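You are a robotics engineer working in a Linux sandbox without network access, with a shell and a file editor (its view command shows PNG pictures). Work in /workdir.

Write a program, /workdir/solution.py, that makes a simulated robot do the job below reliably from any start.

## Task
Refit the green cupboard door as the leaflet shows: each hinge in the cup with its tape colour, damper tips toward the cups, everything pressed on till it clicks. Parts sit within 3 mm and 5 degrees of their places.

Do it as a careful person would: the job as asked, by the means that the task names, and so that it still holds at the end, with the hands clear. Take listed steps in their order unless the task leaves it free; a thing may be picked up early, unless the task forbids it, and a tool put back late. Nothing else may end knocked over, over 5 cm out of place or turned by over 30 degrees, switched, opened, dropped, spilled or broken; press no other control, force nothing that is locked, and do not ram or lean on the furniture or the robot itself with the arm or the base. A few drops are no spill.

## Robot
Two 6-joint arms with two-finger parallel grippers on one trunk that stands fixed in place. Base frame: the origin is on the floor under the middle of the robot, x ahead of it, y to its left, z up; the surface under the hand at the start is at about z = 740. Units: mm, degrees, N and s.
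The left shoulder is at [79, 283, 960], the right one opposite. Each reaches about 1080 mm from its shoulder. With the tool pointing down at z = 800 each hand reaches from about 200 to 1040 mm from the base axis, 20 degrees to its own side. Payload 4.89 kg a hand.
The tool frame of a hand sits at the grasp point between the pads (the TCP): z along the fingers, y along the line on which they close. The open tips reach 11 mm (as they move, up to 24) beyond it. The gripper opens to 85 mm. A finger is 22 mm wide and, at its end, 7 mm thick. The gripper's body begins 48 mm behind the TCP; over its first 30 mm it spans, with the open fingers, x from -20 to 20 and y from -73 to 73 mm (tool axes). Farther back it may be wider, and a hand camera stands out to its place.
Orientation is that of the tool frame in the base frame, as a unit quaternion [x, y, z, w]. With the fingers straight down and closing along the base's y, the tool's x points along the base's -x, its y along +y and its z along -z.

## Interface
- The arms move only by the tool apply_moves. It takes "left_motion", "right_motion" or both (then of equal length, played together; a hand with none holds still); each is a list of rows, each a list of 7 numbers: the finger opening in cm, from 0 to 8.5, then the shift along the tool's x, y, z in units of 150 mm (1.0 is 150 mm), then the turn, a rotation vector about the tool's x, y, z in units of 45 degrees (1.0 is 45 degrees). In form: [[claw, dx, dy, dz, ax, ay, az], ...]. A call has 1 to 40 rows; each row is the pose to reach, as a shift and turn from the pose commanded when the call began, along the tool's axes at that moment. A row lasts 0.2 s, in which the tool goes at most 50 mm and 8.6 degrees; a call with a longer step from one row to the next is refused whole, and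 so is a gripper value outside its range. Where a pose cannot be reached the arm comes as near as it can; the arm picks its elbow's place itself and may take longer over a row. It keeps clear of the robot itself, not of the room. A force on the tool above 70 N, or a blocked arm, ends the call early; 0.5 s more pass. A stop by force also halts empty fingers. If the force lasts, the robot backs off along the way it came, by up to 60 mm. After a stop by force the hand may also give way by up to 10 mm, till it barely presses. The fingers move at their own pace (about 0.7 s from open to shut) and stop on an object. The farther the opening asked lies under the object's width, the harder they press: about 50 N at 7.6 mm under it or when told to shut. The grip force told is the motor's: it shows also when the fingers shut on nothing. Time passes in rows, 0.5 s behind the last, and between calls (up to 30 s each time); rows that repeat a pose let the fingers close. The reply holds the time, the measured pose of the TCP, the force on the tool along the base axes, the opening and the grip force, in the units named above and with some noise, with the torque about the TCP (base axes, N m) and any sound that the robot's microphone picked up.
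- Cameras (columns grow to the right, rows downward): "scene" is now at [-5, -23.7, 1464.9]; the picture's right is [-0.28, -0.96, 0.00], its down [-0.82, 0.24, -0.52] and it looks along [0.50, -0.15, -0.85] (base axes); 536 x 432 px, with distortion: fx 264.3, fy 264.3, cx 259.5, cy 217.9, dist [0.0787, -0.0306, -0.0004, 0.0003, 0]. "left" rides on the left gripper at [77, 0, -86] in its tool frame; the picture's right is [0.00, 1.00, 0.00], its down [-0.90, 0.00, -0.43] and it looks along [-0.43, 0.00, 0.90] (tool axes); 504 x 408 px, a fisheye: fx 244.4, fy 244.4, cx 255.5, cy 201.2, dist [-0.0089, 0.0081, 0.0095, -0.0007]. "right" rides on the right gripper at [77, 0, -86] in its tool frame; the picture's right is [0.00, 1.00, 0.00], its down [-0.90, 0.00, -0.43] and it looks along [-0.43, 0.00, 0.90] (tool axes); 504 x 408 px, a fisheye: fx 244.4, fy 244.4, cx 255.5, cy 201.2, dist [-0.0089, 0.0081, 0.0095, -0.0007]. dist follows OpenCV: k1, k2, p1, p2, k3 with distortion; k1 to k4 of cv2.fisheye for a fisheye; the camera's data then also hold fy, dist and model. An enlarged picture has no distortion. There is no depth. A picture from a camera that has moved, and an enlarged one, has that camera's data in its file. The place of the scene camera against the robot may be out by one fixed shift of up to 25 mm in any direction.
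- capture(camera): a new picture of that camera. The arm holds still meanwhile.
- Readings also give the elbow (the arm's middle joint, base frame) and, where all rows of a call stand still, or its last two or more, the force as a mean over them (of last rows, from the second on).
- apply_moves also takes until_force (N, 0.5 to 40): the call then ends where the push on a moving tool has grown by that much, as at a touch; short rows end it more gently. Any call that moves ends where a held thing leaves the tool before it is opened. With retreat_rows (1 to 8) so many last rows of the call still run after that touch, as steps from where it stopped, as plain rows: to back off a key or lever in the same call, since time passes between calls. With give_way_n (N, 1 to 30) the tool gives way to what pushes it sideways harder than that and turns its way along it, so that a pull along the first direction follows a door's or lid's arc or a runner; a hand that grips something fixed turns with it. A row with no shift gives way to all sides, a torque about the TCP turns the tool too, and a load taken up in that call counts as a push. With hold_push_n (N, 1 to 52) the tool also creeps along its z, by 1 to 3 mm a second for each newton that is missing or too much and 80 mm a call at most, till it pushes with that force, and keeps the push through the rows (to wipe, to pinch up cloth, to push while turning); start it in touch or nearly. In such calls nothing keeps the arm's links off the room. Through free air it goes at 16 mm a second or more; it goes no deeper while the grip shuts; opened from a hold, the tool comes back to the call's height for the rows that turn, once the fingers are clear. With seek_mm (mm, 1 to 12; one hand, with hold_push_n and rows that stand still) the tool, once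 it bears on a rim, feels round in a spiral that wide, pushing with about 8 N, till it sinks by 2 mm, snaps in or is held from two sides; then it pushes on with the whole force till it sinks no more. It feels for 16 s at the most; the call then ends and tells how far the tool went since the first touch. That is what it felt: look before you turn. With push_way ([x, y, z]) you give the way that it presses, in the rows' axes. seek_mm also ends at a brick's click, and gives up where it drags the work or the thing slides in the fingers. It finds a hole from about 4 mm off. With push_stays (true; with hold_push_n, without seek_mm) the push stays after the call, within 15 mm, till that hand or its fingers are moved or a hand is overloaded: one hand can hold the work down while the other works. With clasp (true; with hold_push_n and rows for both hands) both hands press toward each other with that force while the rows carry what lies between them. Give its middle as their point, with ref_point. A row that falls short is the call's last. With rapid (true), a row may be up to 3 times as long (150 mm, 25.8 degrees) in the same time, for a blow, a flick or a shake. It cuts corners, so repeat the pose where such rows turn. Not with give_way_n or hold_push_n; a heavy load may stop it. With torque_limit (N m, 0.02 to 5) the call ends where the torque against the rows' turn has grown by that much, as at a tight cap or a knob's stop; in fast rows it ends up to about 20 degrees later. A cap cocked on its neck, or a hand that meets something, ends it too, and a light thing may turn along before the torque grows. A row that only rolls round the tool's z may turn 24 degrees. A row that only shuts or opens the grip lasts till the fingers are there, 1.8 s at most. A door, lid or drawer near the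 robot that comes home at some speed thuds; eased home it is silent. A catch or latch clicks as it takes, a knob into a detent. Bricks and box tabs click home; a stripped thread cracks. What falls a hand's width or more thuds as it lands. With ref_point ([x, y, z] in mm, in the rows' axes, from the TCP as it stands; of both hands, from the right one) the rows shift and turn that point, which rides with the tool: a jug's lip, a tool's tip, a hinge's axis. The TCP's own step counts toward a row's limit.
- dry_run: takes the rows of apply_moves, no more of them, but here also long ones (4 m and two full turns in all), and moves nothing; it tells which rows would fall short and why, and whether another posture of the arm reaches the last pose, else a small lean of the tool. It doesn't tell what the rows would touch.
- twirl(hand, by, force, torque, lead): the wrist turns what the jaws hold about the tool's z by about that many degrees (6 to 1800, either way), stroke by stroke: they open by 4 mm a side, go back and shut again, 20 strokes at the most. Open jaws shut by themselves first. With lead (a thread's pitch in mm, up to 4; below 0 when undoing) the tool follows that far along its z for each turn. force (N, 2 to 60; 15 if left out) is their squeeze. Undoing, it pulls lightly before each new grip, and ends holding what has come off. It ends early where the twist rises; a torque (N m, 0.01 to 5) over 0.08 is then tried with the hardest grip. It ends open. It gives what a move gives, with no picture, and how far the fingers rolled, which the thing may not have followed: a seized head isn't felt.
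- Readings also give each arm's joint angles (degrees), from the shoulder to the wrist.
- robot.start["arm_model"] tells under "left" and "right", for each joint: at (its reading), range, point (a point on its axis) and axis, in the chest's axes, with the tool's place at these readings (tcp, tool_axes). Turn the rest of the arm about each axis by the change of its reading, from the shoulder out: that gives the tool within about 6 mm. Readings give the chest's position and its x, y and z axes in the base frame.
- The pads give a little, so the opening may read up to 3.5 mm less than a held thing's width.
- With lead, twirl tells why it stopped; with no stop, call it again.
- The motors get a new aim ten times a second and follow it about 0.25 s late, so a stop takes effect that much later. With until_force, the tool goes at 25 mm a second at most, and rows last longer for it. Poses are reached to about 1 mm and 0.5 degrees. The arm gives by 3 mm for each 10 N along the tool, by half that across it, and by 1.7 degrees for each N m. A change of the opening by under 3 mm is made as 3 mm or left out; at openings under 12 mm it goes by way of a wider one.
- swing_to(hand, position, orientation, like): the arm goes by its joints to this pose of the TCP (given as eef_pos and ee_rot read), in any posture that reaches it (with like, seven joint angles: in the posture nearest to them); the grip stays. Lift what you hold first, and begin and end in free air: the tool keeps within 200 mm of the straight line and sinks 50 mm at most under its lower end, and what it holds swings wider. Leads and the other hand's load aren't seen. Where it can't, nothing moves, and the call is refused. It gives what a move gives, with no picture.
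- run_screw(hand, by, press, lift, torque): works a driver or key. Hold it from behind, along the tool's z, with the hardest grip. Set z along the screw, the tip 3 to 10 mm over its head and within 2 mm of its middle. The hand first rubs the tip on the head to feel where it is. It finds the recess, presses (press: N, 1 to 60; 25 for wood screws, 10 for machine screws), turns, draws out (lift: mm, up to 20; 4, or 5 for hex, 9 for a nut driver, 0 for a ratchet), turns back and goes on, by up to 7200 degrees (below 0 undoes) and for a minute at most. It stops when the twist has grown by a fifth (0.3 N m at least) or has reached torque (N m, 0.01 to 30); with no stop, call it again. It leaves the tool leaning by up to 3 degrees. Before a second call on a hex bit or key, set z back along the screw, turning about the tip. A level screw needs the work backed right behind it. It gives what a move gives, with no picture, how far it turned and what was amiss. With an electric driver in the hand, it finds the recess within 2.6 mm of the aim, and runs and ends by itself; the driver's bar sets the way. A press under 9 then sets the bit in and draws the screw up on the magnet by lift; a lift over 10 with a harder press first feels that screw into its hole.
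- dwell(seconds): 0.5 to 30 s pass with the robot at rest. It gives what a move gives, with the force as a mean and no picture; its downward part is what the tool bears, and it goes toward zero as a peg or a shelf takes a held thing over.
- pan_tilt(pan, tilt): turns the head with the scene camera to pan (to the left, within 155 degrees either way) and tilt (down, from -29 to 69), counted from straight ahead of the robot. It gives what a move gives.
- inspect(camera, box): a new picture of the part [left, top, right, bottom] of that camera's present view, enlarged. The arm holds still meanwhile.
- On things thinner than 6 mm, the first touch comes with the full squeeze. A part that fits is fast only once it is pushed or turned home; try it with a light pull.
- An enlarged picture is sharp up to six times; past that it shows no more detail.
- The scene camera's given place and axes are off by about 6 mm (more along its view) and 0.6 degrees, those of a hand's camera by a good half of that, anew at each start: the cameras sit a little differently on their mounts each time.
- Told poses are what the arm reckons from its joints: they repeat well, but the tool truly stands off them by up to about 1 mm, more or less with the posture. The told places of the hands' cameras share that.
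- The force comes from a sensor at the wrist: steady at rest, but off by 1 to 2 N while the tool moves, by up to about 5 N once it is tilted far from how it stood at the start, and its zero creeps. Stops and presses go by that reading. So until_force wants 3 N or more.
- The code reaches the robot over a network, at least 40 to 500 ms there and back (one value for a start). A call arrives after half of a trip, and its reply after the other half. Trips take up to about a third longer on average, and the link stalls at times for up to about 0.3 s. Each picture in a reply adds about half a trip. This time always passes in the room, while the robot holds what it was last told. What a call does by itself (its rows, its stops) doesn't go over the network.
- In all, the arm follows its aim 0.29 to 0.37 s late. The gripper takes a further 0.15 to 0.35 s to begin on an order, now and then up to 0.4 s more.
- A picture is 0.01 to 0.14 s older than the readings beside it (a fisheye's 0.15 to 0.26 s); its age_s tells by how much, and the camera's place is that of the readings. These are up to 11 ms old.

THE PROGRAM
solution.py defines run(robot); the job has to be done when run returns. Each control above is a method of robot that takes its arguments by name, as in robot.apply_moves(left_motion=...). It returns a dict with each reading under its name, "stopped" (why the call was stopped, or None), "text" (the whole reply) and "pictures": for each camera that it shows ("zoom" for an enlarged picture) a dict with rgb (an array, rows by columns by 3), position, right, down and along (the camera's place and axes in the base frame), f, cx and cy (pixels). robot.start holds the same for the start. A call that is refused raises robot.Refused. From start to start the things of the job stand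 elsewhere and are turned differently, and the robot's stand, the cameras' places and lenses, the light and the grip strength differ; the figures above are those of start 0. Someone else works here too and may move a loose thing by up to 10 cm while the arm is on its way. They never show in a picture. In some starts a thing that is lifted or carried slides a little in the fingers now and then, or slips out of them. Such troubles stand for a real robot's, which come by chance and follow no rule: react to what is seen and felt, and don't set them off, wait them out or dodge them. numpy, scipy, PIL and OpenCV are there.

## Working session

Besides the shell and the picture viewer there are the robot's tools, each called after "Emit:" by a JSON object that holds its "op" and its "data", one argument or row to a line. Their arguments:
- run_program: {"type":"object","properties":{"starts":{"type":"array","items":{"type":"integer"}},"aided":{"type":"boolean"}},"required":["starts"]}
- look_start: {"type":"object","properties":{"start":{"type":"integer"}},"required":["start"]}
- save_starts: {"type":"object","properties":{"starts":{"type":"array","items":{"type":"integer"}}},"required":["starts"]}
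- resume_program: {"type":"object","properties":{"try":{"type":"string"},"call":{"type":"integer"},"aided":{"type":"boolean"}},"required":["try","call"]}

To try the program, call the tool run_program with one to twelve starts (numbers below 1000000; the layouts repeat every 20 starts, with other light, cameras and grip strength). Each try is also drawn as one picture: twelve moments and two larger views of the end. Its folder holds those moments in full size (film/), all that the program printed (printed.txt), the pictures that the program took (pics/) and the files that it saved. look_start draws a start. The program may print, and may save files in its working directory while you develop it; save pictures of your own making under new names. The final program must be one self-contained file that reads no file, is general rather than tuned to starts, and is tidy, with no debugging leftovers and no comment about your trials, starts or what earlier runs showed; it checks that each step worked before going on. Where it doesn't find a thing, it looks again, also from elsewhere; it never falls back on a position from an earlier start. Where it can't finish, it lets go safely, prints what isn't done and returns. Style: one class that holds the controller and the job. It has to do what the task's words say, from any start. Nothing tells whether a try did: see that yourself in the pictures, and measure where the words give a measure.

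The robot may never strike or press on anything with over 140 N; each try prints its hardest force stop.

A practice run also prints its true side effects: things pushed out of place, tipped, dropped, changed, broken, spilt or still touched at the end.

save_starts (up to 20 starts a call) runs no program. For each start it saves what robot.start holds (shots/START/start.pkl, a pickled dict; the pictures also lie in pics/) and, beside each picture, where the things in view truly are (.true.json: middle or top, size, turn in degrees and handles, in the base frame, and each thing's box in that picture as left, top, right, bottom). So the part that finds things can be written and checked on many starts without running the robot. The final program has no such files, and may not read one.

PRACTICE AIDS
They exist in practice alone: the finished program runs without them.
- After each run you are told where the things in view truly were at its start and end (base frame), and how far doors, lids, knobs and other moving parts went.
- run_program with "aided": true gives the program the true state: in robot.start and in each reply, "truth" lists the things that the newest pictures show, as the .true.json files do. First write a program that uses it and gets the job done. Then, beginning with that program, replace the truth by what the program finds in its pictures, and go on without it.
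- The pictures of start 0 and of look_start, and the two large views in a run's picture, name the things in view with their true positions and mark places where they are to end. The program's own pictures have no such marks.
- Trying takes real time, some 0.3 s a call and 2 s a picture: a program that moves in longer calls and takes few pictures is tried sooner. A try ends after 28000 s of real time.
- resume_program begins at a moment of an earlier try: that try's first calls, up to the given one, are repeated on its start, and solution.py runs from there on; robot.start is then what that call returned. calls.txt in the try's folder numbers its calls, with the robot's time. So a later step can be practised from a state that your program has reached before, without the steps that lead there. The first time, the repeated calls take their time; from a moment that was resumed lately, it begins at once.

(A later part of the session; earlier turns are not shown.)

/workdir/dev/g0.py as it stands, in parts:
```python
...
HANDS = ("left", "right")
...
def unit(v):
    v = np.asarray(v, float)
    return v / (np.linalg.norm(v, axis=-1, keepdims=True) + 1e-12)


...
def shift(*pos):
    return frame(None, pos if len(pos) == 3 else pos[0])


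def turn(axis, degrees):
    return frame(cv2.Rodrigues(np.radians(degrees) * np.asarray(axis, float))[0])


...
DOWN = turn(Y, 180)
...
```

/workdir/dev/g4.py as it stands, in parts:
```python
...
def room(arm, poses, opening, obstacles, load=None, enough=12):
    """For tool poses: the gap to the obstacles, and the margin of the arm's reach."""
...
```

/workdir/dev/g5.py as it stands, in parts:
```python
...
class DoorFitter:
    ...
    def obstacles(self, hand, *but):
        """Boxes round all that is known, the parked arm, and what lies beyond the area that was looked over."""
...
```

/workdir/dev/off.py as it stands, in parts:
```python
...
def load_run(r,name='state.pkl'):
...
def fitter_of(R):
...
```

Emit:
{"op": "run_program", "data": {
  "starts": [21,22,23,24,25,26,27,28],
  "aided": true
}}

```text
start 21: the program ran to its end; ended at 1131 s after 722 calls; force stops 0; side effects: none; picture: runs/016_start21/film.png
truly, at the start (base frame, mm): blue taped hinge middle [538.0, 170.0, 761.0], turned -168.0 degrees; yellow taped hinge middle [472.0, -542.0, 751.0], turned 4.0 degrees; flange cover middle [544.0, 44.0, 745.0], turned 29.0 degrees; flange cover middle [291.0, -393.0, 755.0], turned 54.0 degrees; hinge damper middle [382.0, 82.0, 752.0], turned -111.0 degrees; hinge damper middle [353.0, -524.0, 752.0], turned 109.0 degrees; arm cover middle [312.0, 244.0, 747.0], turned -85.0 degrees; arm cover middle [439.0, -378.0, 757.0], turned -77.0 degrees; door buffer middle [215.0, -62.0, 747.0], turned -41.0 degrees; door buffer middle [408.0, -338.0, 747.0], turned -165.0 degrees; leaflet middle [737.0, -139.0, 873.0], turned -79.0 degrees; green cupboard door middle [375.0, -130.0, 761.0], turned -90.0 degrees; fittings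 board middle [405.0, 155.0, 752.0], turned -90.0 degrees; fittings board middle [405.0, -415.0, 752.0], turned -90.0 degrees
truly, at the end (base frame, mm): blue taped hinge middle [507.0, -25.0, 776.0], turned -90.0 degrees; yellow taped hinge middle [508.0, -235.0, 776.0], turned -90.0 degrees; flange cover middle [452.0, -25.0, 777.0], turned 90.0 degrees; flange cover middle [291.0, -393.0, 755.0], turned 54.0 degrees; hinge damper middle [382.0, 82.0, 752.0], turned -111.0 degrees; hinge damper middle [353.0, -524.0, 752.0], turned 109.0 degrees; arm cover middle [312.0, 244.0, 747.0], turned -85.0 degrees; arm cover middle [439.0, -378.0, 757.0], turned -77.0 degrees; door buffer middle [215.0, -62.0, 747.0], turned -41.0 degrees; door buffer middle [408.0, -338.0, 747.0], turned -165.0 degrees; knurled piston nut middle [440.0, -830.0, 875.0], turned -90.0 degrees; brass gland middle [440.0, -830.0, 855.0], turned -90.0 degrees; blue packing ring middle [440.0, -830.0, 843.0], turned -90.0 degrees; leather packing ring middle [440.0, -830.0, 832.0], turned -90.0 degrees; blue packing ring middle [440.0, -830.0, 821.0], turned -90.0 degrees; new piston seal middle [440.0, -830.0, 809.0], turned -90.0 degrees
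Trying again: the hinge did not come up.
Trying again: the flange cover is not to be found.
Trying again: the flange cover is not to be found.
Trying again: the flange cover is not to be found.
Trying again: the flange cover is not to be found.
Trying again: the flange cover is not to be found.
Trying again: the flange cover is not to be found.
Trying again: the flange cover is not to be found.
Trying again: the flange cover is not to be found.
Trying again: the flange cover is not to be found.
Trying again: the flange cover is not to be found.
Trying again: the flange cover is not to be found.
Trying again: the flange cover is not to be found.
Trying again: the flange cover is not to be found.
Trying again: the flange cover is not to be found.
Giving up: the flange cover could not be fitted.
Not done: right flange cover, left damper, right damper, left arm cover, right arm cover, left buffer, right buffer.
real 1435 cpu 106

start 22: the program ran to its end; ended at 1187 s after 561 calls; force stops 0; side effects: none; picture: runs/016_start22/film.png
truly, at the start (base frame, mm): blue taped hinge middle [684.0, 188.0, 766.0], turned -149.0 degrees; yellow taped hinge middle [598.0, -392.0, 761.0], turned 129.0 degrees; flange cover middle [480.0, 218.0, 753.0], turned -126.0 degrees; flange cover middle [333.0, -349.0, 745.0], turned 83.0 degrees; hinge damper middle [371.0, 134.0, 752.0], turned 68.0 degrees; hinge damper middle [389.0, -515.0, 752.0], turned 99.0 degrees; arm cover middle [583.0, 216.0, 757.0], turned -82.0 degrees; arm cover middle [362.0, -450.0, 757.0], turned -134.0 degrees; door buffer middle [336.0, -164.0, 747.0], turned 91.0 degrees; door buffer middle [306.0, -241.0, 747.0], turned -136.0 degrees; green cupboard door middle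 [475.0, -130.0, 761.0], turned -90.0 degrees; leaflet middle [791.0, -252.0, 873.0], turned -92.0 degrees; fittings board middle [566.0, 172.0, 752.0], turned -84.0 degrees; fittings board middle [505.0, -415.0, 752.0], turned -90.0 degrees
truly, at the end (base frame, mm): blue taped hinge middle [607.0, -25.0, 776.0], turned -90.0 degrees; yellow taped hinge middle [608.0, -235.0, 776.0], turned -90.0 degrees; flange cover middle [552.0, -25.0, 777.0], turned 90.0 degrees; flange cover middle [552.0, -235.0, 777.0], turned 90.0 degrees; hinge damper middle [591.0, -25.0, 793.0], turned -90.0 degrees; hinge damper middle [591.0, -235.0, 793.0], turned -90.0 degrees; arm cover middle [628.0, -25.0, 788.0], turned 90.0 degrees; arm cover middle [629.0, -235.0, 788.0], turned -90.0 degrees; door buffer middle [387.0, 20.0, 773.0], turned 91.0 degrees; door buffer middle [387.0, -280.0, 773.0], turned -89.0 degrees; knurled piston nut middle [540.0, -830.0, 875.0], turned -90.0 degrees; brass gland middle [540.0, -830.0, 855.0], turned -90.0 degrees; blue packing ring middle [540.0, -830.0, 843.0], turned -90.0 degrees; leather packing ring middle [540.0, -830.0, 832.0], turned -90.0 degrees; blue packing ring middle [540.0, -830.0, 821.0], turned -90.0 degrees; new piston seal middle [540.0, -830.0, 809.0], turned -90.0 degrees
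The door is refitted.
real 1540 cpu 68

start 23: the program ran to its end; ended at 1211 s after 686 calls; force stops 0; side effects: none; picture: runs/016_start23/film.png
truly, at the start (base frame, mm): blue taped hinge middle [568.0, -19.0, 761.0], turned -6.0 degrees; yellow taped hinge middle [522.0, -534.0, 766.0], turned -90.0 degrees; flange cover middle [351.0, 26.0, 755.0], turned 172.0 degrees; flange cover middle [306.0, -691.0, 745.0], turned 8.0 degrees; hinge damper middle [484.0, 7.0, 762.0], turned -79.0 degrees; hinge damper middle [219.0, -318.0, 752.0], turned -100.0 degrees; arm cover middle [293.0, -42.0, 757.0], turned -49.0 degrees; arm cover middle [208.0, -444.0, 747.0], turned -111.0 degrees; door buffer middle [254.0, 97.0, 747.0], turned 124.0 degrees; door buffer middle [223.0, -616.0, 747.0], turned -51.0 degrees; knurled piston nut middle [440.0, -980.0, 875.0], turned -90.0 degrees; brass gland middle [440.0, -980.0, 855.0], turned -90.0 degrees; blue packing ring middle [440.0, -980.0, 843.0], turned -90.0 degrees; leather packing ring middle [440.0, -980.0, 832.0], turned -90.0 degrees; blue packing ring middle [440.0, -980.0, 821.0], turned -90.0 degrees; new piston seal middle [440.0, -980.0, 809.0], turned -90.0 degrees
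truly, at the end (base frame, mm): blue taped hinge middle [508.0, -174.0, 776.0], turned -90.0 degrees; yellow taped hinge middle [509.0, -384.0, 776.0], turned -90.0 degrees; flange cover middle [453.0, -174.0, 777.0], turned 90.0 degrees; flange cover middle [453.0, -384.0, 777.0], turned 90.0 degrees; hinge damper middle [491.0, -384.0, 793.0], turned -90.0 degrees; hinge damper middle [219.0, -318.0, 752.0], turned -100.0 degrees; arm cover middle [293.0, -42.0, 757.0], turned -49.0 degrees; arm cover middle [208.0, -444.0, 747.0], turned -111.0 degrees; door buffer middle [254.0, 97.0, 747.0], turned 124.0 degrees; door buffer middle [223.0, -616.0, 747.0], turned -51.0 degrees; fittings board middle [442.0, -535.0, 752.0], turned -90.0 degrees; knurled piston nut middle [440.0, -980.0, 875.0], turned -90.0 degrees; brass gland middle [440.0, -980.0, 855.0], turned -90.0 degrees; blue packing ring middle [440.0, -980.0, 843.0], turned -90.0 degrees; leather packing ring middle [440.0, -980.0, 832.0], turned -90.0 degrees; blue packing ring middle [440.0, -980.0, 821.0], turned -90.0 degrees
Trying again: the damper is not to be found.
Trying again: the damper is not to be found.
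Trying again: the damper is not to be found.
Trying again: the damper is not to be found.
Trying again: the damper is not to be found.
Trying again: the damper is not to be found.
Trying again: the damper is not to be found.
Trying again: the damper is not to be found.
Trying again: the damper is not to be found.
Trying again: the damper is not to be found.
Trying again: the damper is not to be found.
Trying again: the damper is not to be found.
Trying again: the damper is not to be found.
Trying again: the damper is not to be found.
Giving up: the damper could not be fitted.
Not done: left damper, left arm cover, right arm cover, left buffer, right buffer.
real 1556 cpu 173

start 24: the program ran to its end; ended at 1456 s after 743 calls; force stops 1, the hardest at 70 N; side effects: none; picture: runs/016_start24/film.png
truly, at the start (base frame, mm): blue taped hinge middle [542.0, 52.0, 761.0], turned 88.0 degrees; yellow taped hinge middle [449.0, -581.0, 758.0], turned 176.0 degrees; flange cover middle [281.0, 68.0, 745.0], turned 115.0 degrees; flange cover middle [309.0, -461.0, 754.0], turned -96.0 degrees; hinge damper middle [431.0, 68.0, 762.0], turned 164.0 degrees; hinge damper middle [265.0, -336.0, 752.0], turned -18.0 degrees; arm cover middle [499.0, 166.0, 751.0], turned 50.0 degrees; door buffer middle [270.0, -80.0, 747.0], turned 109.0 degrees; door buffer middle [292.0, -400.0, 747.0], turned -160.0 degrees; leaflet middle [789.0, -218.0, 873.0], turned -96.0 degrees; green cupboard door middle [425.0, -180.0, 761.0], turned -90.0 degrees; fittings board middle [455.0, 105.0, 752.0], turned -90.0 degrees
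truly, at the end (base frame, mm): blue taped hinge middle [558.0, -75.0, 776.0], turned -90.0 degrees; yellow taped hinge middle [559.0, -285.0, 776.0], turned -90.0 degrees; flange cover middle [503.0, -285.0, 777.0], turned -90.0 degrees; flange cover middle [503.0, -75.0, 777.0], turned -96.0 degrees; hinge damper middle [541.0, -285.0, 793.0], turned -90.0 degrees; hinge damper middle [265.0, -336.0, 752.0], turned -18.0 degrees; arm cover middle [499.0, 166.0, 751.0], turned 50.0 degrees; arm cover middle [259.0, -500.0, 755.0], turned 64.0 degrees; door buffer middle [270.0, -80.0, 747.0], turned 109.0 degrees; door buffer middle [292.0, -400.0, 747.0], turned -160.0 degrees; knurled piston nut middle [490.0, -880.0, 875.0], turned -90.0 degrees; brass gland middle [490.0, -880.0, 855.0], turned -90.0 degrees; blue packing ring middle [490.0, -880.0, 843.0], turned -90.0 degrees; leather packing ring middle [490.0, -880.0, 832.0], turned -90.0 degrees; fittings board middle [414.0, -502.0, 752.0], turned -91.0 degrees; blue packing ring middle [490.0, -880.0, 821.0], turned -90.0 degrees
Trying again: the damper is not to be found.
Trying again: the damper is not to be found.
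Trying again: the damper is not to be found.
Trying again: the damper is not to be found.
Trying again: the damper is not to be found.
Trying again: the damper is not to be found.
Trying again: the damper is not to be found.
Trying again: the damper is not to be found.
Trying again: the damper is not to be found.
Trying again: the damper is not to be found.
Trying again: the damper is not to be found.
Trying again: the damper is not to be found.
Trying again: the damper is not to be found.
Trying again: the damper is not to be found.
Giving up: the damper could not be fitted.
Not done: left damper, left arm cover, right arm cover, left buffer, right buffer.
real 1795 cpu 187

start 25: the program ran to its end; ended at 1195 s after 614 calls; force stops 0; side effects: none; picture: runs/016_start25/film.png
truly, at the start (base frame, mm): blue taped hinge middle [610.0, 310.0, 751.0], turned 93.0 degrees; yellow taped hinge middle [595.0, -409.0, 761.0], turned -81.0 degrees; flange cover middle [444.0, 166.0, 755.0], turned 23.0 degrees; flange cover middle [339.0, -358.0, 751.0], turned 123.0 degrees; hinge damper middle [323.0, 152.0, 752.0], turned -128.0 degrees; hinge damper middle [437.0, -373.0, 762.0], turned 91.0 degrees; arm cover middle [331.0, 275.0, 747.0], turned -104.0 degrees; arm cover middle [703.0, -285.0, 747.0], turned 21.0 degrees; door buffer middle [440.0, 284.0, 747.0], turned 164.0 degrees; door buffer middle [338.0, -10.0, 747.0], turned 41.0 degrees; green cupboard door middle [475.0, -80.0, 761.0], turned -90.0 degrees; leaflet middle [816.0, 18.0, 873.0], turned -102.0 degrees; fittings board middle [507.0, 196.0, 752.0], turned -88.0 degrees; fittings board middle [505.0, -365.0, 752.0], turned -90.0 degrees
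truly, at the end (base frame, mm): blue taped hinge middle [608.0, 26.0, 776.0], turned -90.0 degrees; yellow taped hinge middle [609.0, -184.0, 776.0], turned -90.0 degrees; flange cover middle [553.0, 26.0, 777.0], turned -90.0 degrees; flange cover middle [553.0, -184.0, 777.0], turned 89.0 degrees; hinge damper middle [592.0, 26.0, 793.0], turned -91.0 degrees; hinge damper middle [592.0, -184.0, 793.0], turned -90.0 degrees; arm cover middle [629.0, 26.0, 788.0], turned 91.0 degrees; arm cover middle [629.0, -184.0, 788.0], turned 90.0 degrees; door buffer middle [388.0, 71.0, 773.0], turned -134.0 degrees; door buffer middle [388.0, -229.0, 773.0], turned -88.0 degrees; knurled piston nut middle [540.0, -780.0, 875.0], turned -90.0 degrees; brass gland middle [540.0, -780.0, 855.0], turned -90.0 degrees; blue packing ring middle [540.0, -780.0, 843.0], turned -90.0 degrees; leather packing ring middle [540.0, -780.0, 832.0], turned -90.0 degrees; blue packing ring middle [540.0, -780.0, 821.0], turned -90.0 degrees; new piston seal middle [540.0, -780.0, 809.0], turned -90.0 degrees
Trying again: the arm cover no longer lies where it was seen.
The door is refitted.
real 1552 cpu 71

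start 26: the program ran to its end; ended at 1233 s after 782 calls; force stops 0; side effects: none; picture: runs/016_start26/film.png
truly, at the start (base frame, mm): blue taped hinge middle [535.0, 85.0, 761.0], turned 77.0 degrees; yellow taped hinge middle [674.0, -484.0, 755.0], turned 38.0 degrees; flange cover middle [692.0, -81.0, 745.0], turned -89.0 degrees; flange cover middle [421.0, -514.0, 755.0], turned 138.0 degrees; hinge damper middle [417.0, 83.0, 762.0], turned 58.0 degrees; hinge damper middle [663.0, -360.0, 752.0], turned -100.0 degrees; arm cover middle [314.0, 7.0, 747.0], turned -12.0 degrees; arm cover middle [315.0, -329.0, 747.0], turned -155.0 degrees; door buffer middle [589.0, 197.0, 747.0], turned 38.0 degrees; door buffer middle [465.0, -399.0, 747.0], turned 143.0 degrees; green cupboard door middle [475.0, -180.0, 761.0], turned -90.0 degrees; fittings board middle [515.0, 107.0, 752.0], turned -90.0 degrees; fittings board middle [519.0, -511.0, 752.0], turned -80.0 degrees; leaflet middle [857.0, -132.0, 873.0], turned -91.0 degrees
truly, at the end (base frame, mm): blue taped hinge middle [608.0, -75.0, 776.0], turned -90.0 degrees; yellow taped hinge middle [608.0, -285.0, 776.0], turned -91.0 degrees; flange cover middle [553.0, -74.0, 777.0], turned -90.0 degrees; flange cover middle [552.0, -284.0, 777.0], turned 90.0 degrees; hinge damper middle [592.0, -75.0, 793.0], turned -90.0 degrees; hinge damper middle [591.0, -285.0, 793.0], turned -91.0 degrees; arm cover middle [629.0, -285.0, 788.0], turned 89.0 degrees; arm cover middle [315.0, -329.0, 747.0], turned -155.0 degrees; door buffer middle [589.0, 197.0, 747.0], turned 38.0 degrees; door buffer middle [465.0, -399.0, 747.0], turned 143.0 degrees; knurled piston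 nut middle [540.0, -880.0, 875.0], turned -90.0 degrees; brass gland middle [540.0, -880.0, 855.0], turned -90.0 degrees; blue packing ring middle [540.0, -880.0, 843.0], turned -90.0 degrees; leather packing ring middle [540.0, -880.0, 832.0], turned -90.0 degrees; blue packing ring middle [540.0, -880.0, 821.0], turned -90.0 degrees; fittings board middle [519.0, -511.0, 752.0], turned -80.0 degrees
Trying again: the arm cover is not to be found.
Trying again: the arm cover is not to be found.
Trying again: the arm cover is not to be found.
Trying again: the arm cover is not to be found.
Trying again: the arm cover is not to be found.
Trying again: the arm cover is not to be found.
Trying again: the arm cover is not to be found.
Trying again: the arm cover is not to be found.
Trying again: the arm cover is not to be found.
Trying again: the arm cover is not to be found.
Trying again: the arm cover is not to be found.
Trying again: the arm cover is not to be found.
Trying again: the arm cover is not to be found.
Trying again: the arm cover is not to be found.
Giving up: the arm cover could not be fitted.
Not done: left arm cover, left buffer, right buffer.
real 1675 cpu 106

start 27: the program ran to its end; ended at 1214 s after 627 calls; force stops 0; side effects: none; picture: runs/016_start27/film.png
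truly, at the start (base frame, mm): blue taped hinge middle [585.0, 105.0, 766.0], turned -90.0 degrees; yellow taped hinge middle [426.0, -464.0, 761.0], turned -92.0 degrees; flange cover middle [512.0, 192.0, 745.0], turned -176.0 degrees; flange cover middle [434.0, -615.0, 745.0], turned -179.0 degrees; hinge damper middle [627.0, 190.0, 754.0], turned -171.0 degrees; hinge damper middle [311.0, -281.0, 752.0], turned -153.0 degrees; arm cover middle [670.0, -98.0, 747.0], turned -174.0 degrees; arm cover middle [503.0, -608.0, 747.0], turned -79.0 degrees; door buffer middle [511.0, 21.0, 747.0], turned -145.0 degrees; door buffer middle [649.0, -472.0, 747.0], turned 159.0 degrees; green cupboard door middle [475.0, -180.0, 761.0], turned -90.0 degrees; leaflet middle [846.0, -268.0, 873.0], turned -93.0 degrees; fittings board middle [505.0, 105.0, 752.0], turned -90.0 degrees; fittings board middle [467.0, -448.0, 752.0], turned -88.0 degrees
truly, at the end (base frame, mm): blue taped hinge middle [608.0, -75.0, 776.0], turned -90.0 degrees; yellow taped hinge middle [609.0, -285.0, 776.0], turned -90.0 degrees; flange cover middle [553.0, -75.0, 777.0], turned 90.0 degrees; flange cover middle [553.0, -285.0, 777.0], turned -89.0 degrees; hinge damper middle [592.0, -75.0, 793.0], turned -90.0 degrees; hinge damper middle [592.0, -285.0, 793.0], turned -90.0 degrees; arm cover middle [629.0, -75.0, 788.0], turned 90.0 degrees; arm cover middle [629.0, -285.0, 788.0], turned -90.0 degrees; door buffer middle [388.0, -30.0, 773.0], turned 45.0 degrees; door buffer middle [388.0, -330.0, 773.0], turned -67.0 degrees; knurled piston nut middle [540.0, -880.0, 875.0], turned -90.0 degrees; brass gland middle [540.0, -880.0, 855.0], turned -90.0 degrees; blue packing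 ring middle [540.0, -880.0, 843.0], turned -90.0 degrees; leather packing ring middle [540.0, -880.0, 832.0], turned -90.0 degrees; blue packing ring middle [540.0, -880.0, 821.0], turned -90.0 degrees; new piston seal middle [540.0, -880.0, 809.0], turned -90.0 degrees
Trying again: the hinge no longer lies where it was seen.
The door is refitted.
real 1624 cpu 74

start 28: the program ran to its end; ended at 1010 s after 595 calls; force stops 0; side effects: none; picture: runs/016_start28/film.png
truly, at the start (base frame, mm): blue taped hinge middle [569.0, 63.0, 761.0], turned -100.0 degrees; yellow taped hinge middle [575.0, -607.0, 758.0], turned -170.0 degrees; flange cover middle [668.0, -52.0, 750.0], turned 173.0 degrees; flange cover middle [469.0, -685.0, 745.0], turned -93.0 degrees; hinge damper middle [411.0, 25.0, 762.0], turned 31.0 degrees; hinge damper middle [403.0, -666.0, 752.0], turned -36.0 degrees; arm cover middle [324.0, -215.0, 747.0], turned 171.0 degrees; arm cover middle [359.0, -490.0, 747.0], turned 38.0 degrees; door buffer middle [403.0, 108.0, 747.0], turned 134.0 degrees; door buffer middle [669.0, -359.0, 747.0], turned 90.0 degrees; knurled piston nut middle [540.0, -980.0, 875.0], turned -90.0 degrees; brass gland middle [540.0, -980.0, 855.0], turned -90.0 degrees; blue packing ring middle [540.0, -980.0, 843.0], turned -90.0 degrees; leather packing ring middle [540.0, -980.0, 832.0], turned -90.0 degrees; blue packing ring middle [540.0, -980.0, 821.0], turned -90.0 degrees; new piston seal middle [540.0, -980.0, 809.0], turned -90.0 degrees
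truly, at the end (base frame, mm): blue taped hinge middle [607.0, -175.0, 776.0], turned -90.0 degrees; yellow taped hinge middle [608.0, -386.0, 776.0], turned -90.0 degrees; flange cover middle [552.0, -175.0, 777.0], turned -90.0 degrees; flange cover middle [552.0, -385.0, 777.0], turned 90.0 degrees; hinge damper middle [591.0, -175.0, 793.0], turned -89.0 degrees; hinge damper middle [591.0, -386.0, 793.0], turned -90.0 degrees; arm cover middle [628.0, -175.0, 788.0], turned 90.0 degrees; arm cover middle [629.0, -386.0, 788.0], turned 90.0 degrees; door buffer middle [387.0, -131.0, 773.0], turned 121.0 degrees; door buffer middle [388.0, -431.0, 773.0], turned -77.0 degrees; fittings board middle [505.0, -565.0, 752.0], turned -90.0 degrees; knurled piston nut middle [540.0, -980.0, 875.0], turned -90.0 degrees; brass gland middle [540.0, -980.0, 855.0], turned -90.0 degrees
Trying again: there is no way to grip the buffer.
Trying again: there is no way to grip the buffer.
The door is refitted.
real 1349 cpu 79
```

```bash
cd /workdir; for s in 21 23 24 26; do echo "== $s"; grep -E '^  > (calib|outline|hint|examine)' runs/016_start$s/log.txt | awk '/outline/{o++} o<=10' | cut -c1-150 | head -48; done
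```

```text
== 21
  > calibrated left 6 [-3.04  2.9  -4.28  0.    0.21 -0.13] [ 375.03 -129.77  770.66] 0.04 [0.97 1.   1.03] [55s]
  > calibrated right 6 [-1.36 -0.51 -0.34 -0.04  0.09 -0.18] [ 376.11 -131.05  770.86] 0.01 [0.97 1.   1.03] [100s]
  > outline 0.55 [ 30. 286. -21.] 0.00 [153s]
  > outline 0.57 [  26. -286.  -21.] 0.00 [153s]
  > outline 0.59 [268. -20. -31.] 11.00 [153s]
  > outline 0.25 [ 240. -678.  -31.] 1.00 [154s]
  > outline 0.58 [-186.  410.  -31.] 0.00 [155s]
  > hint [ 465.03 -581.77  751.66] (hinge 0.63 95.03) [156s]
  > hint [217.03 -61.77 751.66] None [157s]
  > hint [541.03 202.23 751.66] (hinge 0.68 117.73) [158s]
  > hint [ 401.03 -341.77  751.66] None [159s]
  > hint [ 365.03 -521.77  751.66] (damper 0.51 19.03) [161s]
  > hint [365.03  82.23 751.66] (damper 0.60 31.03) [162s]
  > hint [ 689.03 -485.77  751.66] None [163s]
  > hint [569.03  62.23 751.66] (flange cover 0.70 35.95) [165s]
  > hint [673.03 122.23 751.66] None [165s]
  > hint [ 445.03 -377.77  751.66] (arm cover 0.85 43.45) [166s]
  > hint [305.03 238.23 751.66] (arm cover 0.85 41.46) [167s]
  > hint [ 269.03 -413.77  751.66] (flange cover 0.56 19.74) [169s]
  > hint [ 681.03 -361.77  751.66] (flange cover 0.51 15.80) [170s]
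  > hint [ 501.03 -253.77  751.66] None [171s]
  > hint [573.03 274.23 751.66] None [171s]
  > hint [ 413.03 -213.77  751.66] None [172s]
  > hint [ 413.03 -253.77  751.66] None [174s]
  > hint [413.03  -5.77 751.66] None [175s]
  > hint [413.03 -33.77 751.66] None [177s]
  > hint [ 493.03 -301.77  751.66] (flange cover 0.38 -0.09) [178s]
  > hint [ 601.03 -605.77  751.66] None [179s]
  > hint [ 533.03 -193.77  751.66] None [180s]
  > examine left [311.96 244.53 746.45] (arm cover 0.92 53.87 [312.06 244.5  746.4 ] 0.00) [222s]
  > examine left [381.91  82.14 752.7 ] (damper 0.81 66.01 [382.03  82.52 752.26] 90.00) [245s]
  > examine left [538.11 169.55 760.9 ] (hinge 0.66 109.54 [538.23 169.99 761.06] 9.71) [269s]
  > examine left [543.12  43.97 745.53] (flange cover 0.85 61.66 [543.42  43.91 744.7 ] 0.00) [287s]
  > examine right [ 353.15 -524.14  752.26] (damper 0.77 52.47 [ 352.77 -524.02  751.8 ] 0.00) [310s]
  > examine right [ 438.64 -378.03  757.2 ] (arm cover 0.88 49.89 [ 438.93 -378.04  756.68] 0.00) [328s]
  > examine right [ 470.32 -543.34  751.22] (hinge 0.72 127.86 [ 471.15 -542.99  751.22] 9.13) [344s]
  > examine right [ 683.8  -328.22  749.27] None [361s]
  > examine right [217.03 -61.77 751.66] (buffer 0.71 28.88 [215.74 -60.9  746.25] 89.88) [379s]
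  > examine right [ 401.03 -341.77  751.66] (buffer 0.71 28.28 [ 407.75 -337.8   745.83] 89.54) [399s]
  > examine right [ 689.03 -485.77  751.66] None [416s]
  > examine right [ 349.5  -129.39  776.09] (flange cover 0.73 41.62 [ 350.3  -129.92  775.72] 0.00) [550s]
  > examine left [537.77 169.22 761.69] (hinge 0.65 104.86 [537.38 171.15 761.38] 9.00) [588s]
  > outline 0.56 [ 30. 286. -21.] 0.00 [820s]
  > outline 0.58 [  30. -286.  -21.] 0.00 [820s]
  > outline 0.60 [268. -24. -31.] 11.00 [820s]
  > outline 0.18 [ 244. -670.  -31.] 2.00 [821s]
  > outline 0.60 [-186.  410.  -31.] 0.00 [821s]
  > hint [673.03 118.23 751.66] None [822s]
== 23
  > calibrated left 6 [-0.22  2.19  9.05 -0.17 -0.34 -0.32] [ 375.87 -280.23  770.56] 0.11 [1.06 1.01 0.93] [58s]
  > calibrated right 5 [-1.01  3.14 -5.24 -0.1  -0.45 -0.05] [ 374.12 -279.28  770.06] 0.19 [1.03 1.02 0.95] [99s]
  > outline 0.51 [ 42. 274. -21.] -6.00 [152s]
  > outline 0.55 [  66. -254.  -21.] 0.00 [152s]
  > outline 0.58 [260. -36. -31.] -7.00 [153s]
  > outline 0.26 [ 240. -674.  -31.] 0.00 [153s]
  > outline 0.54 [-186.  410.  -31.] 0.00 [156s]
  > hint [ 225.87 -616.23  751.56] (buffer 0.55 14.92) [160s]
  > hint [ 481.87 -536.23  751.56] (hinge 0.61 77.54) [165s]
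  > hint [ 209.87 -316.23  751.56] (arm cover 0.53 14.10) [173s]
  > hint [577.87  -0.23 751.56] (hinge 0.63 95.81) [177s]
  > hint [473.87   3.77 751.56] (damper 0.66 35.85) [181s]
  > hint [253.87  99.77 751.56] (buffer 0.51 11.32) [183s]
  > hint [673.87 -32.23 751.56] None [186s]
  > hint [ 689.87 -636.23  751.56] None [188s]
  > hint [ 337.87 -680.23  751.56] (flange cover 0.59 23.60) [190s]
  > hint [ 221.87 -440.23  751.56] (arm cover 0.66 28.09) [193s]
  > hint [ 601.87 -532.23  751.56] None [196s]
  > hint [289.87 -56.23 751.56] (arm cover 0.57 18.39) [200s]
  > hint [321.87  31.77 751.56] (flange cover 0.71 28.31) [203s]
  > hint [573.87 123.77 751.56] None [205s]
  > hint [ 413.87 -364.23  751.56] None [207s]
  > hint [ 489.87 -168.23  751.56] (flange cover 0.44 6.64) [209s]
  > hint [ 289.87 -480.23  751.56] None [211s]
  > hint [ 413.87 -400.23  751.56] None [214s]
  > hint [ 413.87 -184.23  751.56] None [218s]
  > hint [ 413.87 -156.23  751.56] None [221s]
  > hint [ 489.87 -108.23  751.56] None [224s]
  > hint [ 589.87 -480.23  751.56] None [226s]
  > hint [ 285.87 -584.23  751.56] None [228s]
  > hint [213.87  51.77 751.56] None [229s]
  > hint [ 489.87 -464.23  751.56] None [230s]
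  > hint [ 525.87 -220.23  751.56] None [231s]
  > hint [ 405.87 -468.23  751.56] None [233s]
  > hint [ 605.87 -760.23  751.56] None [234s]
  > hint [ 521.87 -408.23  751.56] None [234s]
  > hint [405.87 -92.23 751.56] None [237s]
  > examine left [255.    97.01 746.08] (buffer 0.69 26.05 [254.32  97.12 747.26] 90.26) [276s]
  > examine left [293.19 -42.36 756.49] (arm cover 0.88 45.10 [293.23 -41.96 756.8 ] 0.00) [293s]
  > examine left [352.11  25.81 749.86] (flange cover 0.64 32.33 [351.63  26.47 754.81] 0.00) [309s]
  > examine left [484.64   6.76 760.9 ] (damper 0.81 63.12 [484.82   6.71 761.96] 0.00) [328s]
  > examine left [569.48 -18.64 757.65] (hinge 0.68 113.28 [568.4  -18.34 760.87] 10.27) [345s]
  > examine right [ 307.88 -690.31  745.55] (flange cover 0.75 45.54 [ 307.74 -690.57  744.92] 0.00) [369s]
  > examine right [ 522.94 -534.8   766.05] (hinge 0.64 100.39 [ 522.87 -534.35  765.84] 0.23) [388s]
  > examine right [ 485.92 -206.56  751.07] None [405s]
  > examine left [673.87 -32.23 751.56] None [428s]
  > examine right [ 689.87 -636.23  751.56] None [452s]
  > outline 0.54 [ 42. 274. -21.] -6.00 [921s]
== 24
  > calibrated left 6 [ 1.3   0.88 -6.64  0.13  0.02 -0.06] [ 427.12 -179.39  771.16] 0.09 [0.99 1.01 1.  ] [59s]
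  > calibrated right 6 [-3.1   0.98 -0.95  0.07  0.05 -0.02] [ 424.52 -180.38  770.16] 0.10 [1.   1.01 0.99] [110s]
  > outline 0.51 [ 30. 286. -21.] 0.00 [169s]
  > outline 0.52 [ -10. -322.  -21.] 0.00 [170s]
  > outline 0.57 [268. -36. -31.] -6.00 [171s]
  > outline 0.23 [ 240. -674.  -31.] 1.00 [172s]
  > outline 0.56 [-186.  410.  -31.] 0.00 [175s]
  > hint [ 293.12 -403.39  752.16] None [183s]
  > hint [581.12  48.61 752.16] (hinge 0.57 63.16) [188s]
  > hint [ 261.12 -347.39  752.16] (damper 0.51 19.51) [192s]
  > hint [273.12 -79.39 752.16] (buffer 0.46 6.61) [195s]
  > hint [ 453.12 -615.39  752.16] (hinge 0.54 59.28) [200s]
  > hint [ 577.12 -431.39  752.16] None [202s]
  > hint [ 741.12 -535.39  752.16] None [205s]
  > hint [ 257.12 -483.39  752.16] (arm cover 0.51 12.40) [209s]
  > hint [485.12 168.61 752.16] (arm cover 0.64 27.04) [211s]
  > hint [725.12  68.61 752.16] None [212s]
  > hint [ 317.12 -427.39  752.16] (flange cover 0.48 8.22) [215s]
  > hint [301.12  44.61 752.16] (flange cover 0.50 15.32) [218s]
  > hint [441.12  84.61 752.16] (damper 0.48 12.97) [221s]
  > hint [717.12   4.61 752.16] (flange cover 0.45 7.47) [225s]
  > hint [465.12 -55.39 752.16] None [229s]
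  > hint [ 465.12 -263.39  752.16] None [231s]
  > hint [ 465.12 -303.39  752.16] None [234s]
  > hint [465.12 -95.39 752.16] None [236s]
  > hint [ 581.12 -119.39  752.16] None [236s]
  > hint [545.12 -55.39 752.16] None [237s]
  > hint [ 657.12 -655.39  752.16] None [237s]
  > hint [625.12 224.61 752.16] None [238s]
  > hint [461.12   8.61 752.16] None [240s]
  > hint [ 249.12 -555.39  752.16] None [240s]
  > hint [541.12  -7.39 752.16] None [241s]
  > hint [309.12 156.61 752.16] None [242s]
  > hint [601.12 160.61 752.16] None [242s]
  > hint [ 541.12 -287.39  752.16] None [243s]
  > hint [ 665.12 -407.39  752.16] None [243s]
  > hint [ 533.12 -363.39  752.16] None [244s]
  > examine left [272.48 -79.3  746.48] (buffer 0.75 31.13 [272.03 -79.18 747.52] 89.34) [285s]
  > examine left [281.37  70.02 744.16] (flange cover 0.75 43.66 [282.34  68.42 745.21] 0.00) [303s]
  > examine left [432.69  68.35 761.64] (damper 0.80 51.79 [432.42  68.38 762.7 ] 0.00) [320s]
  > examine left [501.21 167.26 752.7 ] (arm cover 0.78 40.44 [500.66 167.54 751.77] 25.74) [339s]
  > examine left [544.38  53.83 760.62] (hinge 0.62 94.94 [543.88  53.19 761.55] 9.36) [357s]
  > examine left [750.64 -12.04 743.66] (flange cover 0.39 1.26 [726.32 -34.63 744.97] 0.00) [376s]
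  > examine right [ 450.68 -579.26  758.88] (hinge 0.68 118.57 [ 451.3  -579.35  757.83] 15.12) [400s]
  > examine right [ 577.12 -431.39  752.16] None [418s]
  > examine right [ 741.12 -535.39  752.16] None [436s]
  > examine left [725.12  68.61 752.16] None [461s]
  > outline 0.55 [ 30. 286. -21.] 0.00 [827s]
== 26
  > calibrated left 6 [-0.   -1.81  7.06 -0.19 -0.21  0.38] [ 473.87 -180.43  770.06] -0.04 [0.99 1.   1.01] [55s]
  > calibrated right 6 [-0.03 -3.16 -5.39 -0.17 -0.19 -0.04] [ 475.01 -180.18  770.56] 0.01 [0.95 1.02 1.04] [99s]
  > outline 0.54 [ 42. 286. -21.] 0.00 [153s]
  > outline 0.55 [  46. -330.  -21.] 10.50 [154s]
  > outline 0.59 [288.  56. -31.] -1.00 [154s]
  > outline 0.27 [ 240. -674.  -31.] 0.00 [154s]
  > outline 0.55 [-186.  410.  -31.] 0.00 [155s]
  > hint [567.87  71.57 751.06] (hinge 0.78 128.89) [157s]
  > hint [ 691.87 -520.43  751.06] (hinge 0.66 106.14) [158s]
  > hint [ 647.87 -356.43  751.06] (damper 0.65 41.67) [159s]
  > hint [587.87 195.57 751.06] (buffer 0.75 31.69) [160s]
  > hint [ 459.87 -396.43  751.06] (buffer 0.52 11.99) [161s]
  > hint [303.87  19.57 751.06] (arm cover 0.70 31.23) [162s]
  > hint [ 787.87 -536.43  751.06] None [163s]
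  > hint [ 327.87 -336.43  751.06] (arm cover 0.78 39.71) [164s]
  > hint [423.87  75.57 751.06] (damper 0.58 27.25) [165s]
  > hint [679.87 -48.43 751.06] (flange cover 0.71 37.35) [167s]
  > hint [ 619.87 -428.43  751.06] None [167s]
  > hint [ 399.87 -492.43  751.06] (flange cover 0.60 24.49) [169s]
  > hint [ 599.87 -300.43  751.06] (flange cover 0.41 2.88) [169s]
  > hint [ 359.87 -484.43  751.06] None [170s]
  > hint [671.87 223.57 751.06] None [171s]
  > hint [ 511.87 -264.43  751.06] None [172s]
  > hint [511.87 -56.43 751.06] None [174s]
  > hint [ 511.87 -304.43  751.06] None [176s]
  > hint [591.87 -56.43 751.06] (flange cover 0.40 1.91) [177s]
  > hint [511.87 -84.43 751.06] None [179s]
  > hint [311.87 151.57 751.06] None [179s]
  > hint [ 751.87 -332.43  751.06] None [180s]
  > hint [591.87  -8.43 751.06] None [181s]
  > hint [ 371.87 -580.43  751.06] None [181s]
  > hint [507.87   7.57 751.06] None [183s]
  > hint [ 695.87 -648.43  751.06] None [184s]
  > examine left [314.03   5.96 748.07] (arm cover 0.90 51.82 [312.91   6.24 746.05] 0.00) [224s]
  > examine left [415.8   81.81 761.99] (damper 0.81 60.38 [415.62  81.97 761.47] 0.00) [248s]
  > examine left [534.24  84.56 760.41] (hinge 0.73 137.18 [533.92  84.63 760.24] 9.42) [270s]
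  > examine left [588.16 195.75 745.62] (buffer 0.81 35.74 [588.03 195.89 746.15] 90.09) [288s]
  > examine left [691.41 -81.94 744.25] (flange cover 0.79 54.15 [691.4  -81.64 744.37] 0.00) [306s]
  > examine right [ 420.29 -513.39  754.82] (flange cover 0.76 43.98 [ 420.4  -514.01  753.65] 0.00) [332s]
  > examine right [ 463.57 -399.33  747.38] (buffer 0.73 30.69 [ 463.67 -399.81  746.58] 89.66) [350s]
  > examine right [ 662.39 -359.87  751.8 ] (damper 0.81 54.61 [ 662.14 -360.16  751.54] 0.00) [367s]
  > examine right [ 673.5  -484.75  754.17] (hinge 0.69 116.90 [ 673.29 -484.88  753.69] 3.33) [385s]
  > examine right [ 787.87 -536.43  751.06] None [403s]
  > examine right [ 448.81 -180.79  782.06] (damper 0.75 54.51 [ 449.06 -181.55  782.28] 0.00) [455s]
  > examine right [ 449.19 -106.69  775.64] (flange cover 0.71 44.09 [ 449.42 -106.54  775.25] 0.00) [625s]
  > outline 0.54 [ 42. 286. -21.] 0.00 [1202s]
  > outline 0.58 [  46. -330.  -21.] 10.50 [1202s]
  > outline 0.58 [288.  56. -31.] -1.00 [1203s]
```

```bash
cd /workdir; for s in 21 23 26; do echo "== $s"; awk '/> examine/{n++} n>=3 && n<=9' runs/016_start$s/log.txt | grep -E 'dry|examine' | cut -c1-170 | head -14; done; dev/o <<'EOF'
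for run,pts in (('016_start21',[(291,-393,755)]),('016_start23',[(219,-318,752),(208,-444,747),(223,-616,747)]),('016_start24',[(265,-336,752),(292,-400,747),(259,-500,755),(309,-461,754)]),('016_start26',[(315,-329,747)])):
    R=load_run(run); e=fitter_of(R)
    print(run,{h:len(a.barred) for h,a in e.arms.items()})
    for a in e.arms.values(): a.barred=[]
    for p in pts:
        point=np.array(p,float); half=45
        for hand in HANDS:
            height = 50 + 1.15 * half
            outward = unit(np.cross(point - e.arms[hand].base, Z))
            poses = np.array([shift(point) @ turn(outward, lean) @ turn(Z, yaw) @ DOWN @ shift(0, 0, -height) for lean in (0, 15, 30) for yaw in range(0, 360, 15)])
            gaps,margin=room(e.arms[hand],poses,85,e.obstacles(hand),enough=20)
            print(p,hand,'reach',(margin>3).reshape(3,-1).sum(1),'ok',((margin>3)&(gaps>12)).reshape(3,-1).sum(1), 'margin',margin.reshape(3,-1).max(1))
print(vars(e.arms['right']))
EOF
```

```text
== 21
  > examine left [538.11 169.55 760.9 ] (hinge 0.66 109.54 [538.23 169.99 761.06] 9.71) [269s]
  > examine left [543.12  43.97 745.53] (flange cover 0.85 61.66 [543.42  43.91 744.7 ] 0.00) [287s]
  > examine right [ 353.15 -524.14  752.26] (damper 0.77 52.47 [ 352.77 -524.02  751.8 ] 0.00) [310s]
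  > examine right [ 438.64 -378.03  757.2 ] (arm cover 0.88 49.89 [ 438.93 -378.04  756.68] 0.00) [328s]
  > examine right [ 470.32 -543.34  751.22] (hinge 0.72 127.86 [ 471.15 -542.99  751.22] 9.13) [344s]
  > examine right [ 683.8  -328.22  749.27] None [361s]
  > examine right [217.03 -61.77 751.66] (buffer 0.71 28.88 [215.74 -60.9  746.25] 89.88) [379s]
== 23
  > examine left [352.11  25.81 749.86] (flange cover 0.64 32.33 [351.63  26.47 754.81] 0.00) [309s]
  > examine left [484.64   6.76 760.9 ] (damper 0.81 63.12 [484.82   6.71 761.96] 0.00) [328s]
  > examine left [569.48 -18.64 757.65] (hinge 0.68 113.28 [568.4  -18.34 760.87] 10.27) [345s]
  > examine right [ 307.88 -690.31  745.55] (flange cover 0.75 45.54 [ 307.74 -690.57  744.92] 0.00) [369s]
  > examine right [ 522.94 -534.8   766.05] (hinge 0.64 100.39 [ 522.87 -534.35  765.84] 0.23) [388s]
  > examine right [ 485.92 -206.56  751.07] None [405s]
  > examine left [673.87 -32.23 751.56] None [428s]
== 26
  > examine left [534.24  84.56 760.41] (hinge 0.73 137.18 [533.92  84.63 760.24] 9.42) [270s]
  > examine left [588.16 195.75 745.62] (buffer 0.81 35.74 [588.03 195.89 746.15] 90.09) [288s]
  > examine left [691.41 -81.94 744.25] (flange cover 0.79 54.15 [691.4  -81.64 744.37] 0.00) [306s]
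  > examine right [ 420.29 -513.39  754.82] (flange cover 0.76 43.98 [ 420.4  -514.01  753.65] 0.00) [332s]
  > examine right [ 463.57 -399.33  747.38] (buffer 0.73 30.69 [ 463.67 -399.81  746.58] 89.66) [350s]
  > examine right [ 662.39 -359.87  751.8 ] (damper 0.81 54.61 [ 662.14 -360.16  751.54] 0.00) [367s]
  > examine right [ 673.5  -484.75  754.17] (hinge 0.69 116.90 [ 673.29 -484.88  753.69] 3.33) [385s]
016_start21 {'left': 0, 'right': 0}
(291, -393, 755) left reach [23 23 23] ok [0 0 0] margin [33.69 59.4  69.23]
(291, -393, 755) right reach [0 0 0] ok [0 0 0] margin [  2.91  -2.74 -22.32]
016_start23 {'left': 0, 'right': 0}
(219, -318, 752) left reach [22 23 23] ok [0 0 0] margin [59.02 67.24 52.14]
(219, -318, 752) right reach [0 0 0] ok [0 0 0] margin [ -0.86 -12.54 -33.27]
(208, -444, 747) left reach [23 23 23] ok [0 0 0] margin [21.95 51.94 65.44]
(208, -444, 747) right reach [0 0 0] ok [0 0 0] margin [ -1.57 -22.3  -31.99]
(223, -616, 747) left reach [ 0  0 23] ok [0 0 0] margin [-14.   -14.    20.51]
(223, -616, 747) right reach [23  0  0] ok [0 0 0] margin [  4.33  -6.21 -21.41]
016_start24 {'left': 0, 'right': 0}
(265, -336, 752) left reach [23 23 23] ok [0 0 0] margin [52.01 72.92 57.33]
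(265, -336, 752) right reach [0 0 0] ok [0 0 0] margin [  1.53 -11.07 -25.07]
(292, -400, 747) left reach [23 23 23] ok [0 0 0] margin [31.66 57.97 67.94]
(292, -400, 747) right reach [0 0 0] ok [0 0 0] margin [  1.99  -3.89 -22.24]
(259, -500, 755) left reach [ 0 23 23] ok [0 0 0] margin [-14.    32.08  55.36]
(259, -500, 755) right reach [0 0 0] ok [0 0 0] margin [  1.31 -10.41 -26.83]
(309, -461, 754) left reach [ 0 23 23] ok [0 0 0] margin [-14.    40.66  61.59]
(309, -461, 754) right reach [23  0  0] ok [0 0 0] margin [  4.88  -5.06 -19.23]
016_start26 {'left': 0, 'right': 0}
(315, -329, 747) left reach [23 23 23] ok [0 0 0] margin [50.23 71.59 58.71]
(315, -329, 747) right reach [23  0  0] ok [0 0 0] margin [  6.22  -6.1  -21.35]
{'base': array([  60.1, -420. ,  959.9]), 'side': np.float64(-1.0), 'offset': np.float64(134.02259999999998), 'upper': np.float64(425.0249405069098), 'fore': np.float64(391.96185983440586), 'wrist': np.float64(100.04372000000004), 'tool': np.float64(242.00060000000002), 'range': array([[-170.,  170.],
       [ -95.,  112.],
       [   2.,  164.],
       [ -66.,  273.],
       [-170.,  170.],
       [-175.,  175.]]), 'barred': []}
```

```bash
cd /workdir; f=runs/016_start24/log.txt; n=$(grep -n -i 'above\|70 N\|limit' $f | head -1 | cut -d: -f1); grep -n -i 'stopped' $f | grep -v TOUCH | cut -c1-260; grep -E '^  > ' $f | grep -v 'hint\|outline\|calib' | awk '/plan flange/{p=1} p' | head -60 | cut -c1-150
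```

```text
516:#482 t950 apply r rows7 w0 {'hold_push_n': 25} [500.9 -74.3 805.9] F [ 1.  -0.5  0.4] gap 0.0 40.2 stopped in row 6 (right hand): the force on the tool passed its limit at 70 N (the readings are from after the stop); the commanded pose is now the measured 
  > plan flange cover -1 True cost 0.08 r w70 open82 tilt 0/0 tip [0.  0.  3.5] [670s]
  > confirm flange cover 0.92 111.50 [ 0.18  0.24 -0.06] 0.02 [682s]
  > held 0.81 [ 0.19  0.44 -0.25  0.02 -1.32 -0.02] [709s]
  > door 0.65 254.00 [ 0.82 -0.02 -0.05] 0.10 [711s]
  > over [ 0.33  0.18 13.85] [716s]
  > touch [0.65 0.38 1.25] 2 [722s]
  > door 0.62 342.00 [ 0.38 -0.12 -0.02] 0.06 [730s]
  > offset 0.75 [0.49 0.28 0.47] [-0.37 -0.63 -0.06] [730s]
  > tips touch [0.49 0.01 1.22] 1.68 [738s]
  > tips push 25 0.48 3 [742s]
  > tips push 51 0.38 3 [747s]
  > door 0.68 759.50 [ 0.34  0.08 -0.08] 0.10 [769s]
  > offset 0.66 [-0.03 -0.3  -0.28] [-0.16  0.32  0.11] [769s]
  > STATE 302 [770s]
  > examine right [ 741.12 -531.39  752.16] None [888s]
  > examine left [725.12  72.61 752.16] None [914s]
  > examine right [ 309.72 -461.49  755.38] (flange cover 0.68 33.77 [ 310.47 -460.02  751.71] 1.93) [1028s]
  > examine right [ 658.8  -699.06  765.59] None [1045s]
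  > examine left [503.79  -1.86 751.98] None [1068s]
  > examine right [ 577.12 -431.39  752.16] None [1092s]
  > examine right [ 741.12 -535.39  752.16] None [1109s]
  > examine right [549.12 -63.39 752.16] None [1128s]
  > plan flange cover 1 True cost 1.94 r w70 open82 tilt 9/10 tip [5.1 0.  6.2] [1129s]
  > confirm flange cover 0.68 107.00 [0.29 0.16 0.1 ] 0.05 [1135s]
  > held 0.76 [ 0.56 -0.96  0.56 -0.01 -0.36  0.  ] [1156s]
  > door 0.53 290.00 [-0.67 -0.13 -0.05] 0.12 [1158s]
  > over [-0.48 -0.15 14.26] [1164s]
  > touch [ 0.27 -0.09 -0.26] 3 [1171s]
  > door 0.60 339.00 [ 1.06 -0.36  0.  ] 0.05 [1179s]
  > offset 0.57 [-1.75  0.48 -0.68] [ 0.52  0.   -0.04] [1179s]
  > tips touch [0.22 0.5  1.33] 1.33 [1188s]
  > tips push 25 0.13 4 [1192s]
  > tips push 51 -0.47 4 [1196s]
  > door 0.67 772.00 [ 1.44 -0.28 -0.51] 0.06 [1219s]
  > offset 0.52 [ 0.18  0.12 -0.26] [ 0.93  0.13 -2.82] [1219s]
  > STATE 494 [1219s]
  > plan damper -1 True cost 0.02 r w25 open37 tilt 0/0 tip [0.  0.  6.5] [1220s]
  > confirm damper 0.79 125.50 [ 0.34 -0.05 -0.04] 0.02 [1230s]
  > held 0.78 [-0.11 -0.32 -2.76  0.   -0.12  0.  ] [1252s]
  > door 0.67 471.50 [0.38 0.33 0.1 ] 0.08 [1254s]
  > over [ 0.36  0.32 12.53] [1260s]
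  > touch [-0.01 -0.02  1.52] 4 [1265s]
  > door 0.65 582.50 [0.2  0.17 0.05] 0.13 [1273s]
  > offset 0.77 [0.11 0.19 1.42] [ 0.15 -0.28  0.27] [1273s]
  > tips touch [ 0.06  0.3  -0.48] 0.94 [1280s]
  > tips push 25 0.64 4 [1285s]
  > tips push 51 -0.66 5 [1290s]
  > door 0.71 1049.50 [0.4  0.45 0.07] 0.08 [1313s]
  > offset 0.71 [ 0.03  0.11 -0.25] [-0.02 -0.01  0.3 ] [1313s]
  > STATE 531 [1313s]
  > examine left [725.12  68.61 752.16] None [1427s]
  > examine right [ 553.12 -275.39  752.16] None [1451s]
  > examine right [ 577.12 -431.39  752.16] None [1467s]
  > examine right [ 741.12 -535.39  752.16] None [1485s]
  > examine left [536.77 -26.18 753.83] None [1600s]
  > examine right [ 741.12 -531.39  752.16] None [1625s]
  > examine right [ 573.12 -427.39  752.16] None [1642s]
  > examine right [ 573.12 -431.39  752.16] None [1753s]
  > examine right [ 741.12 -535.39  752.16] None [1770s]
  > examine right [ 553.12 -275.39  752.16] None [1789s]
```

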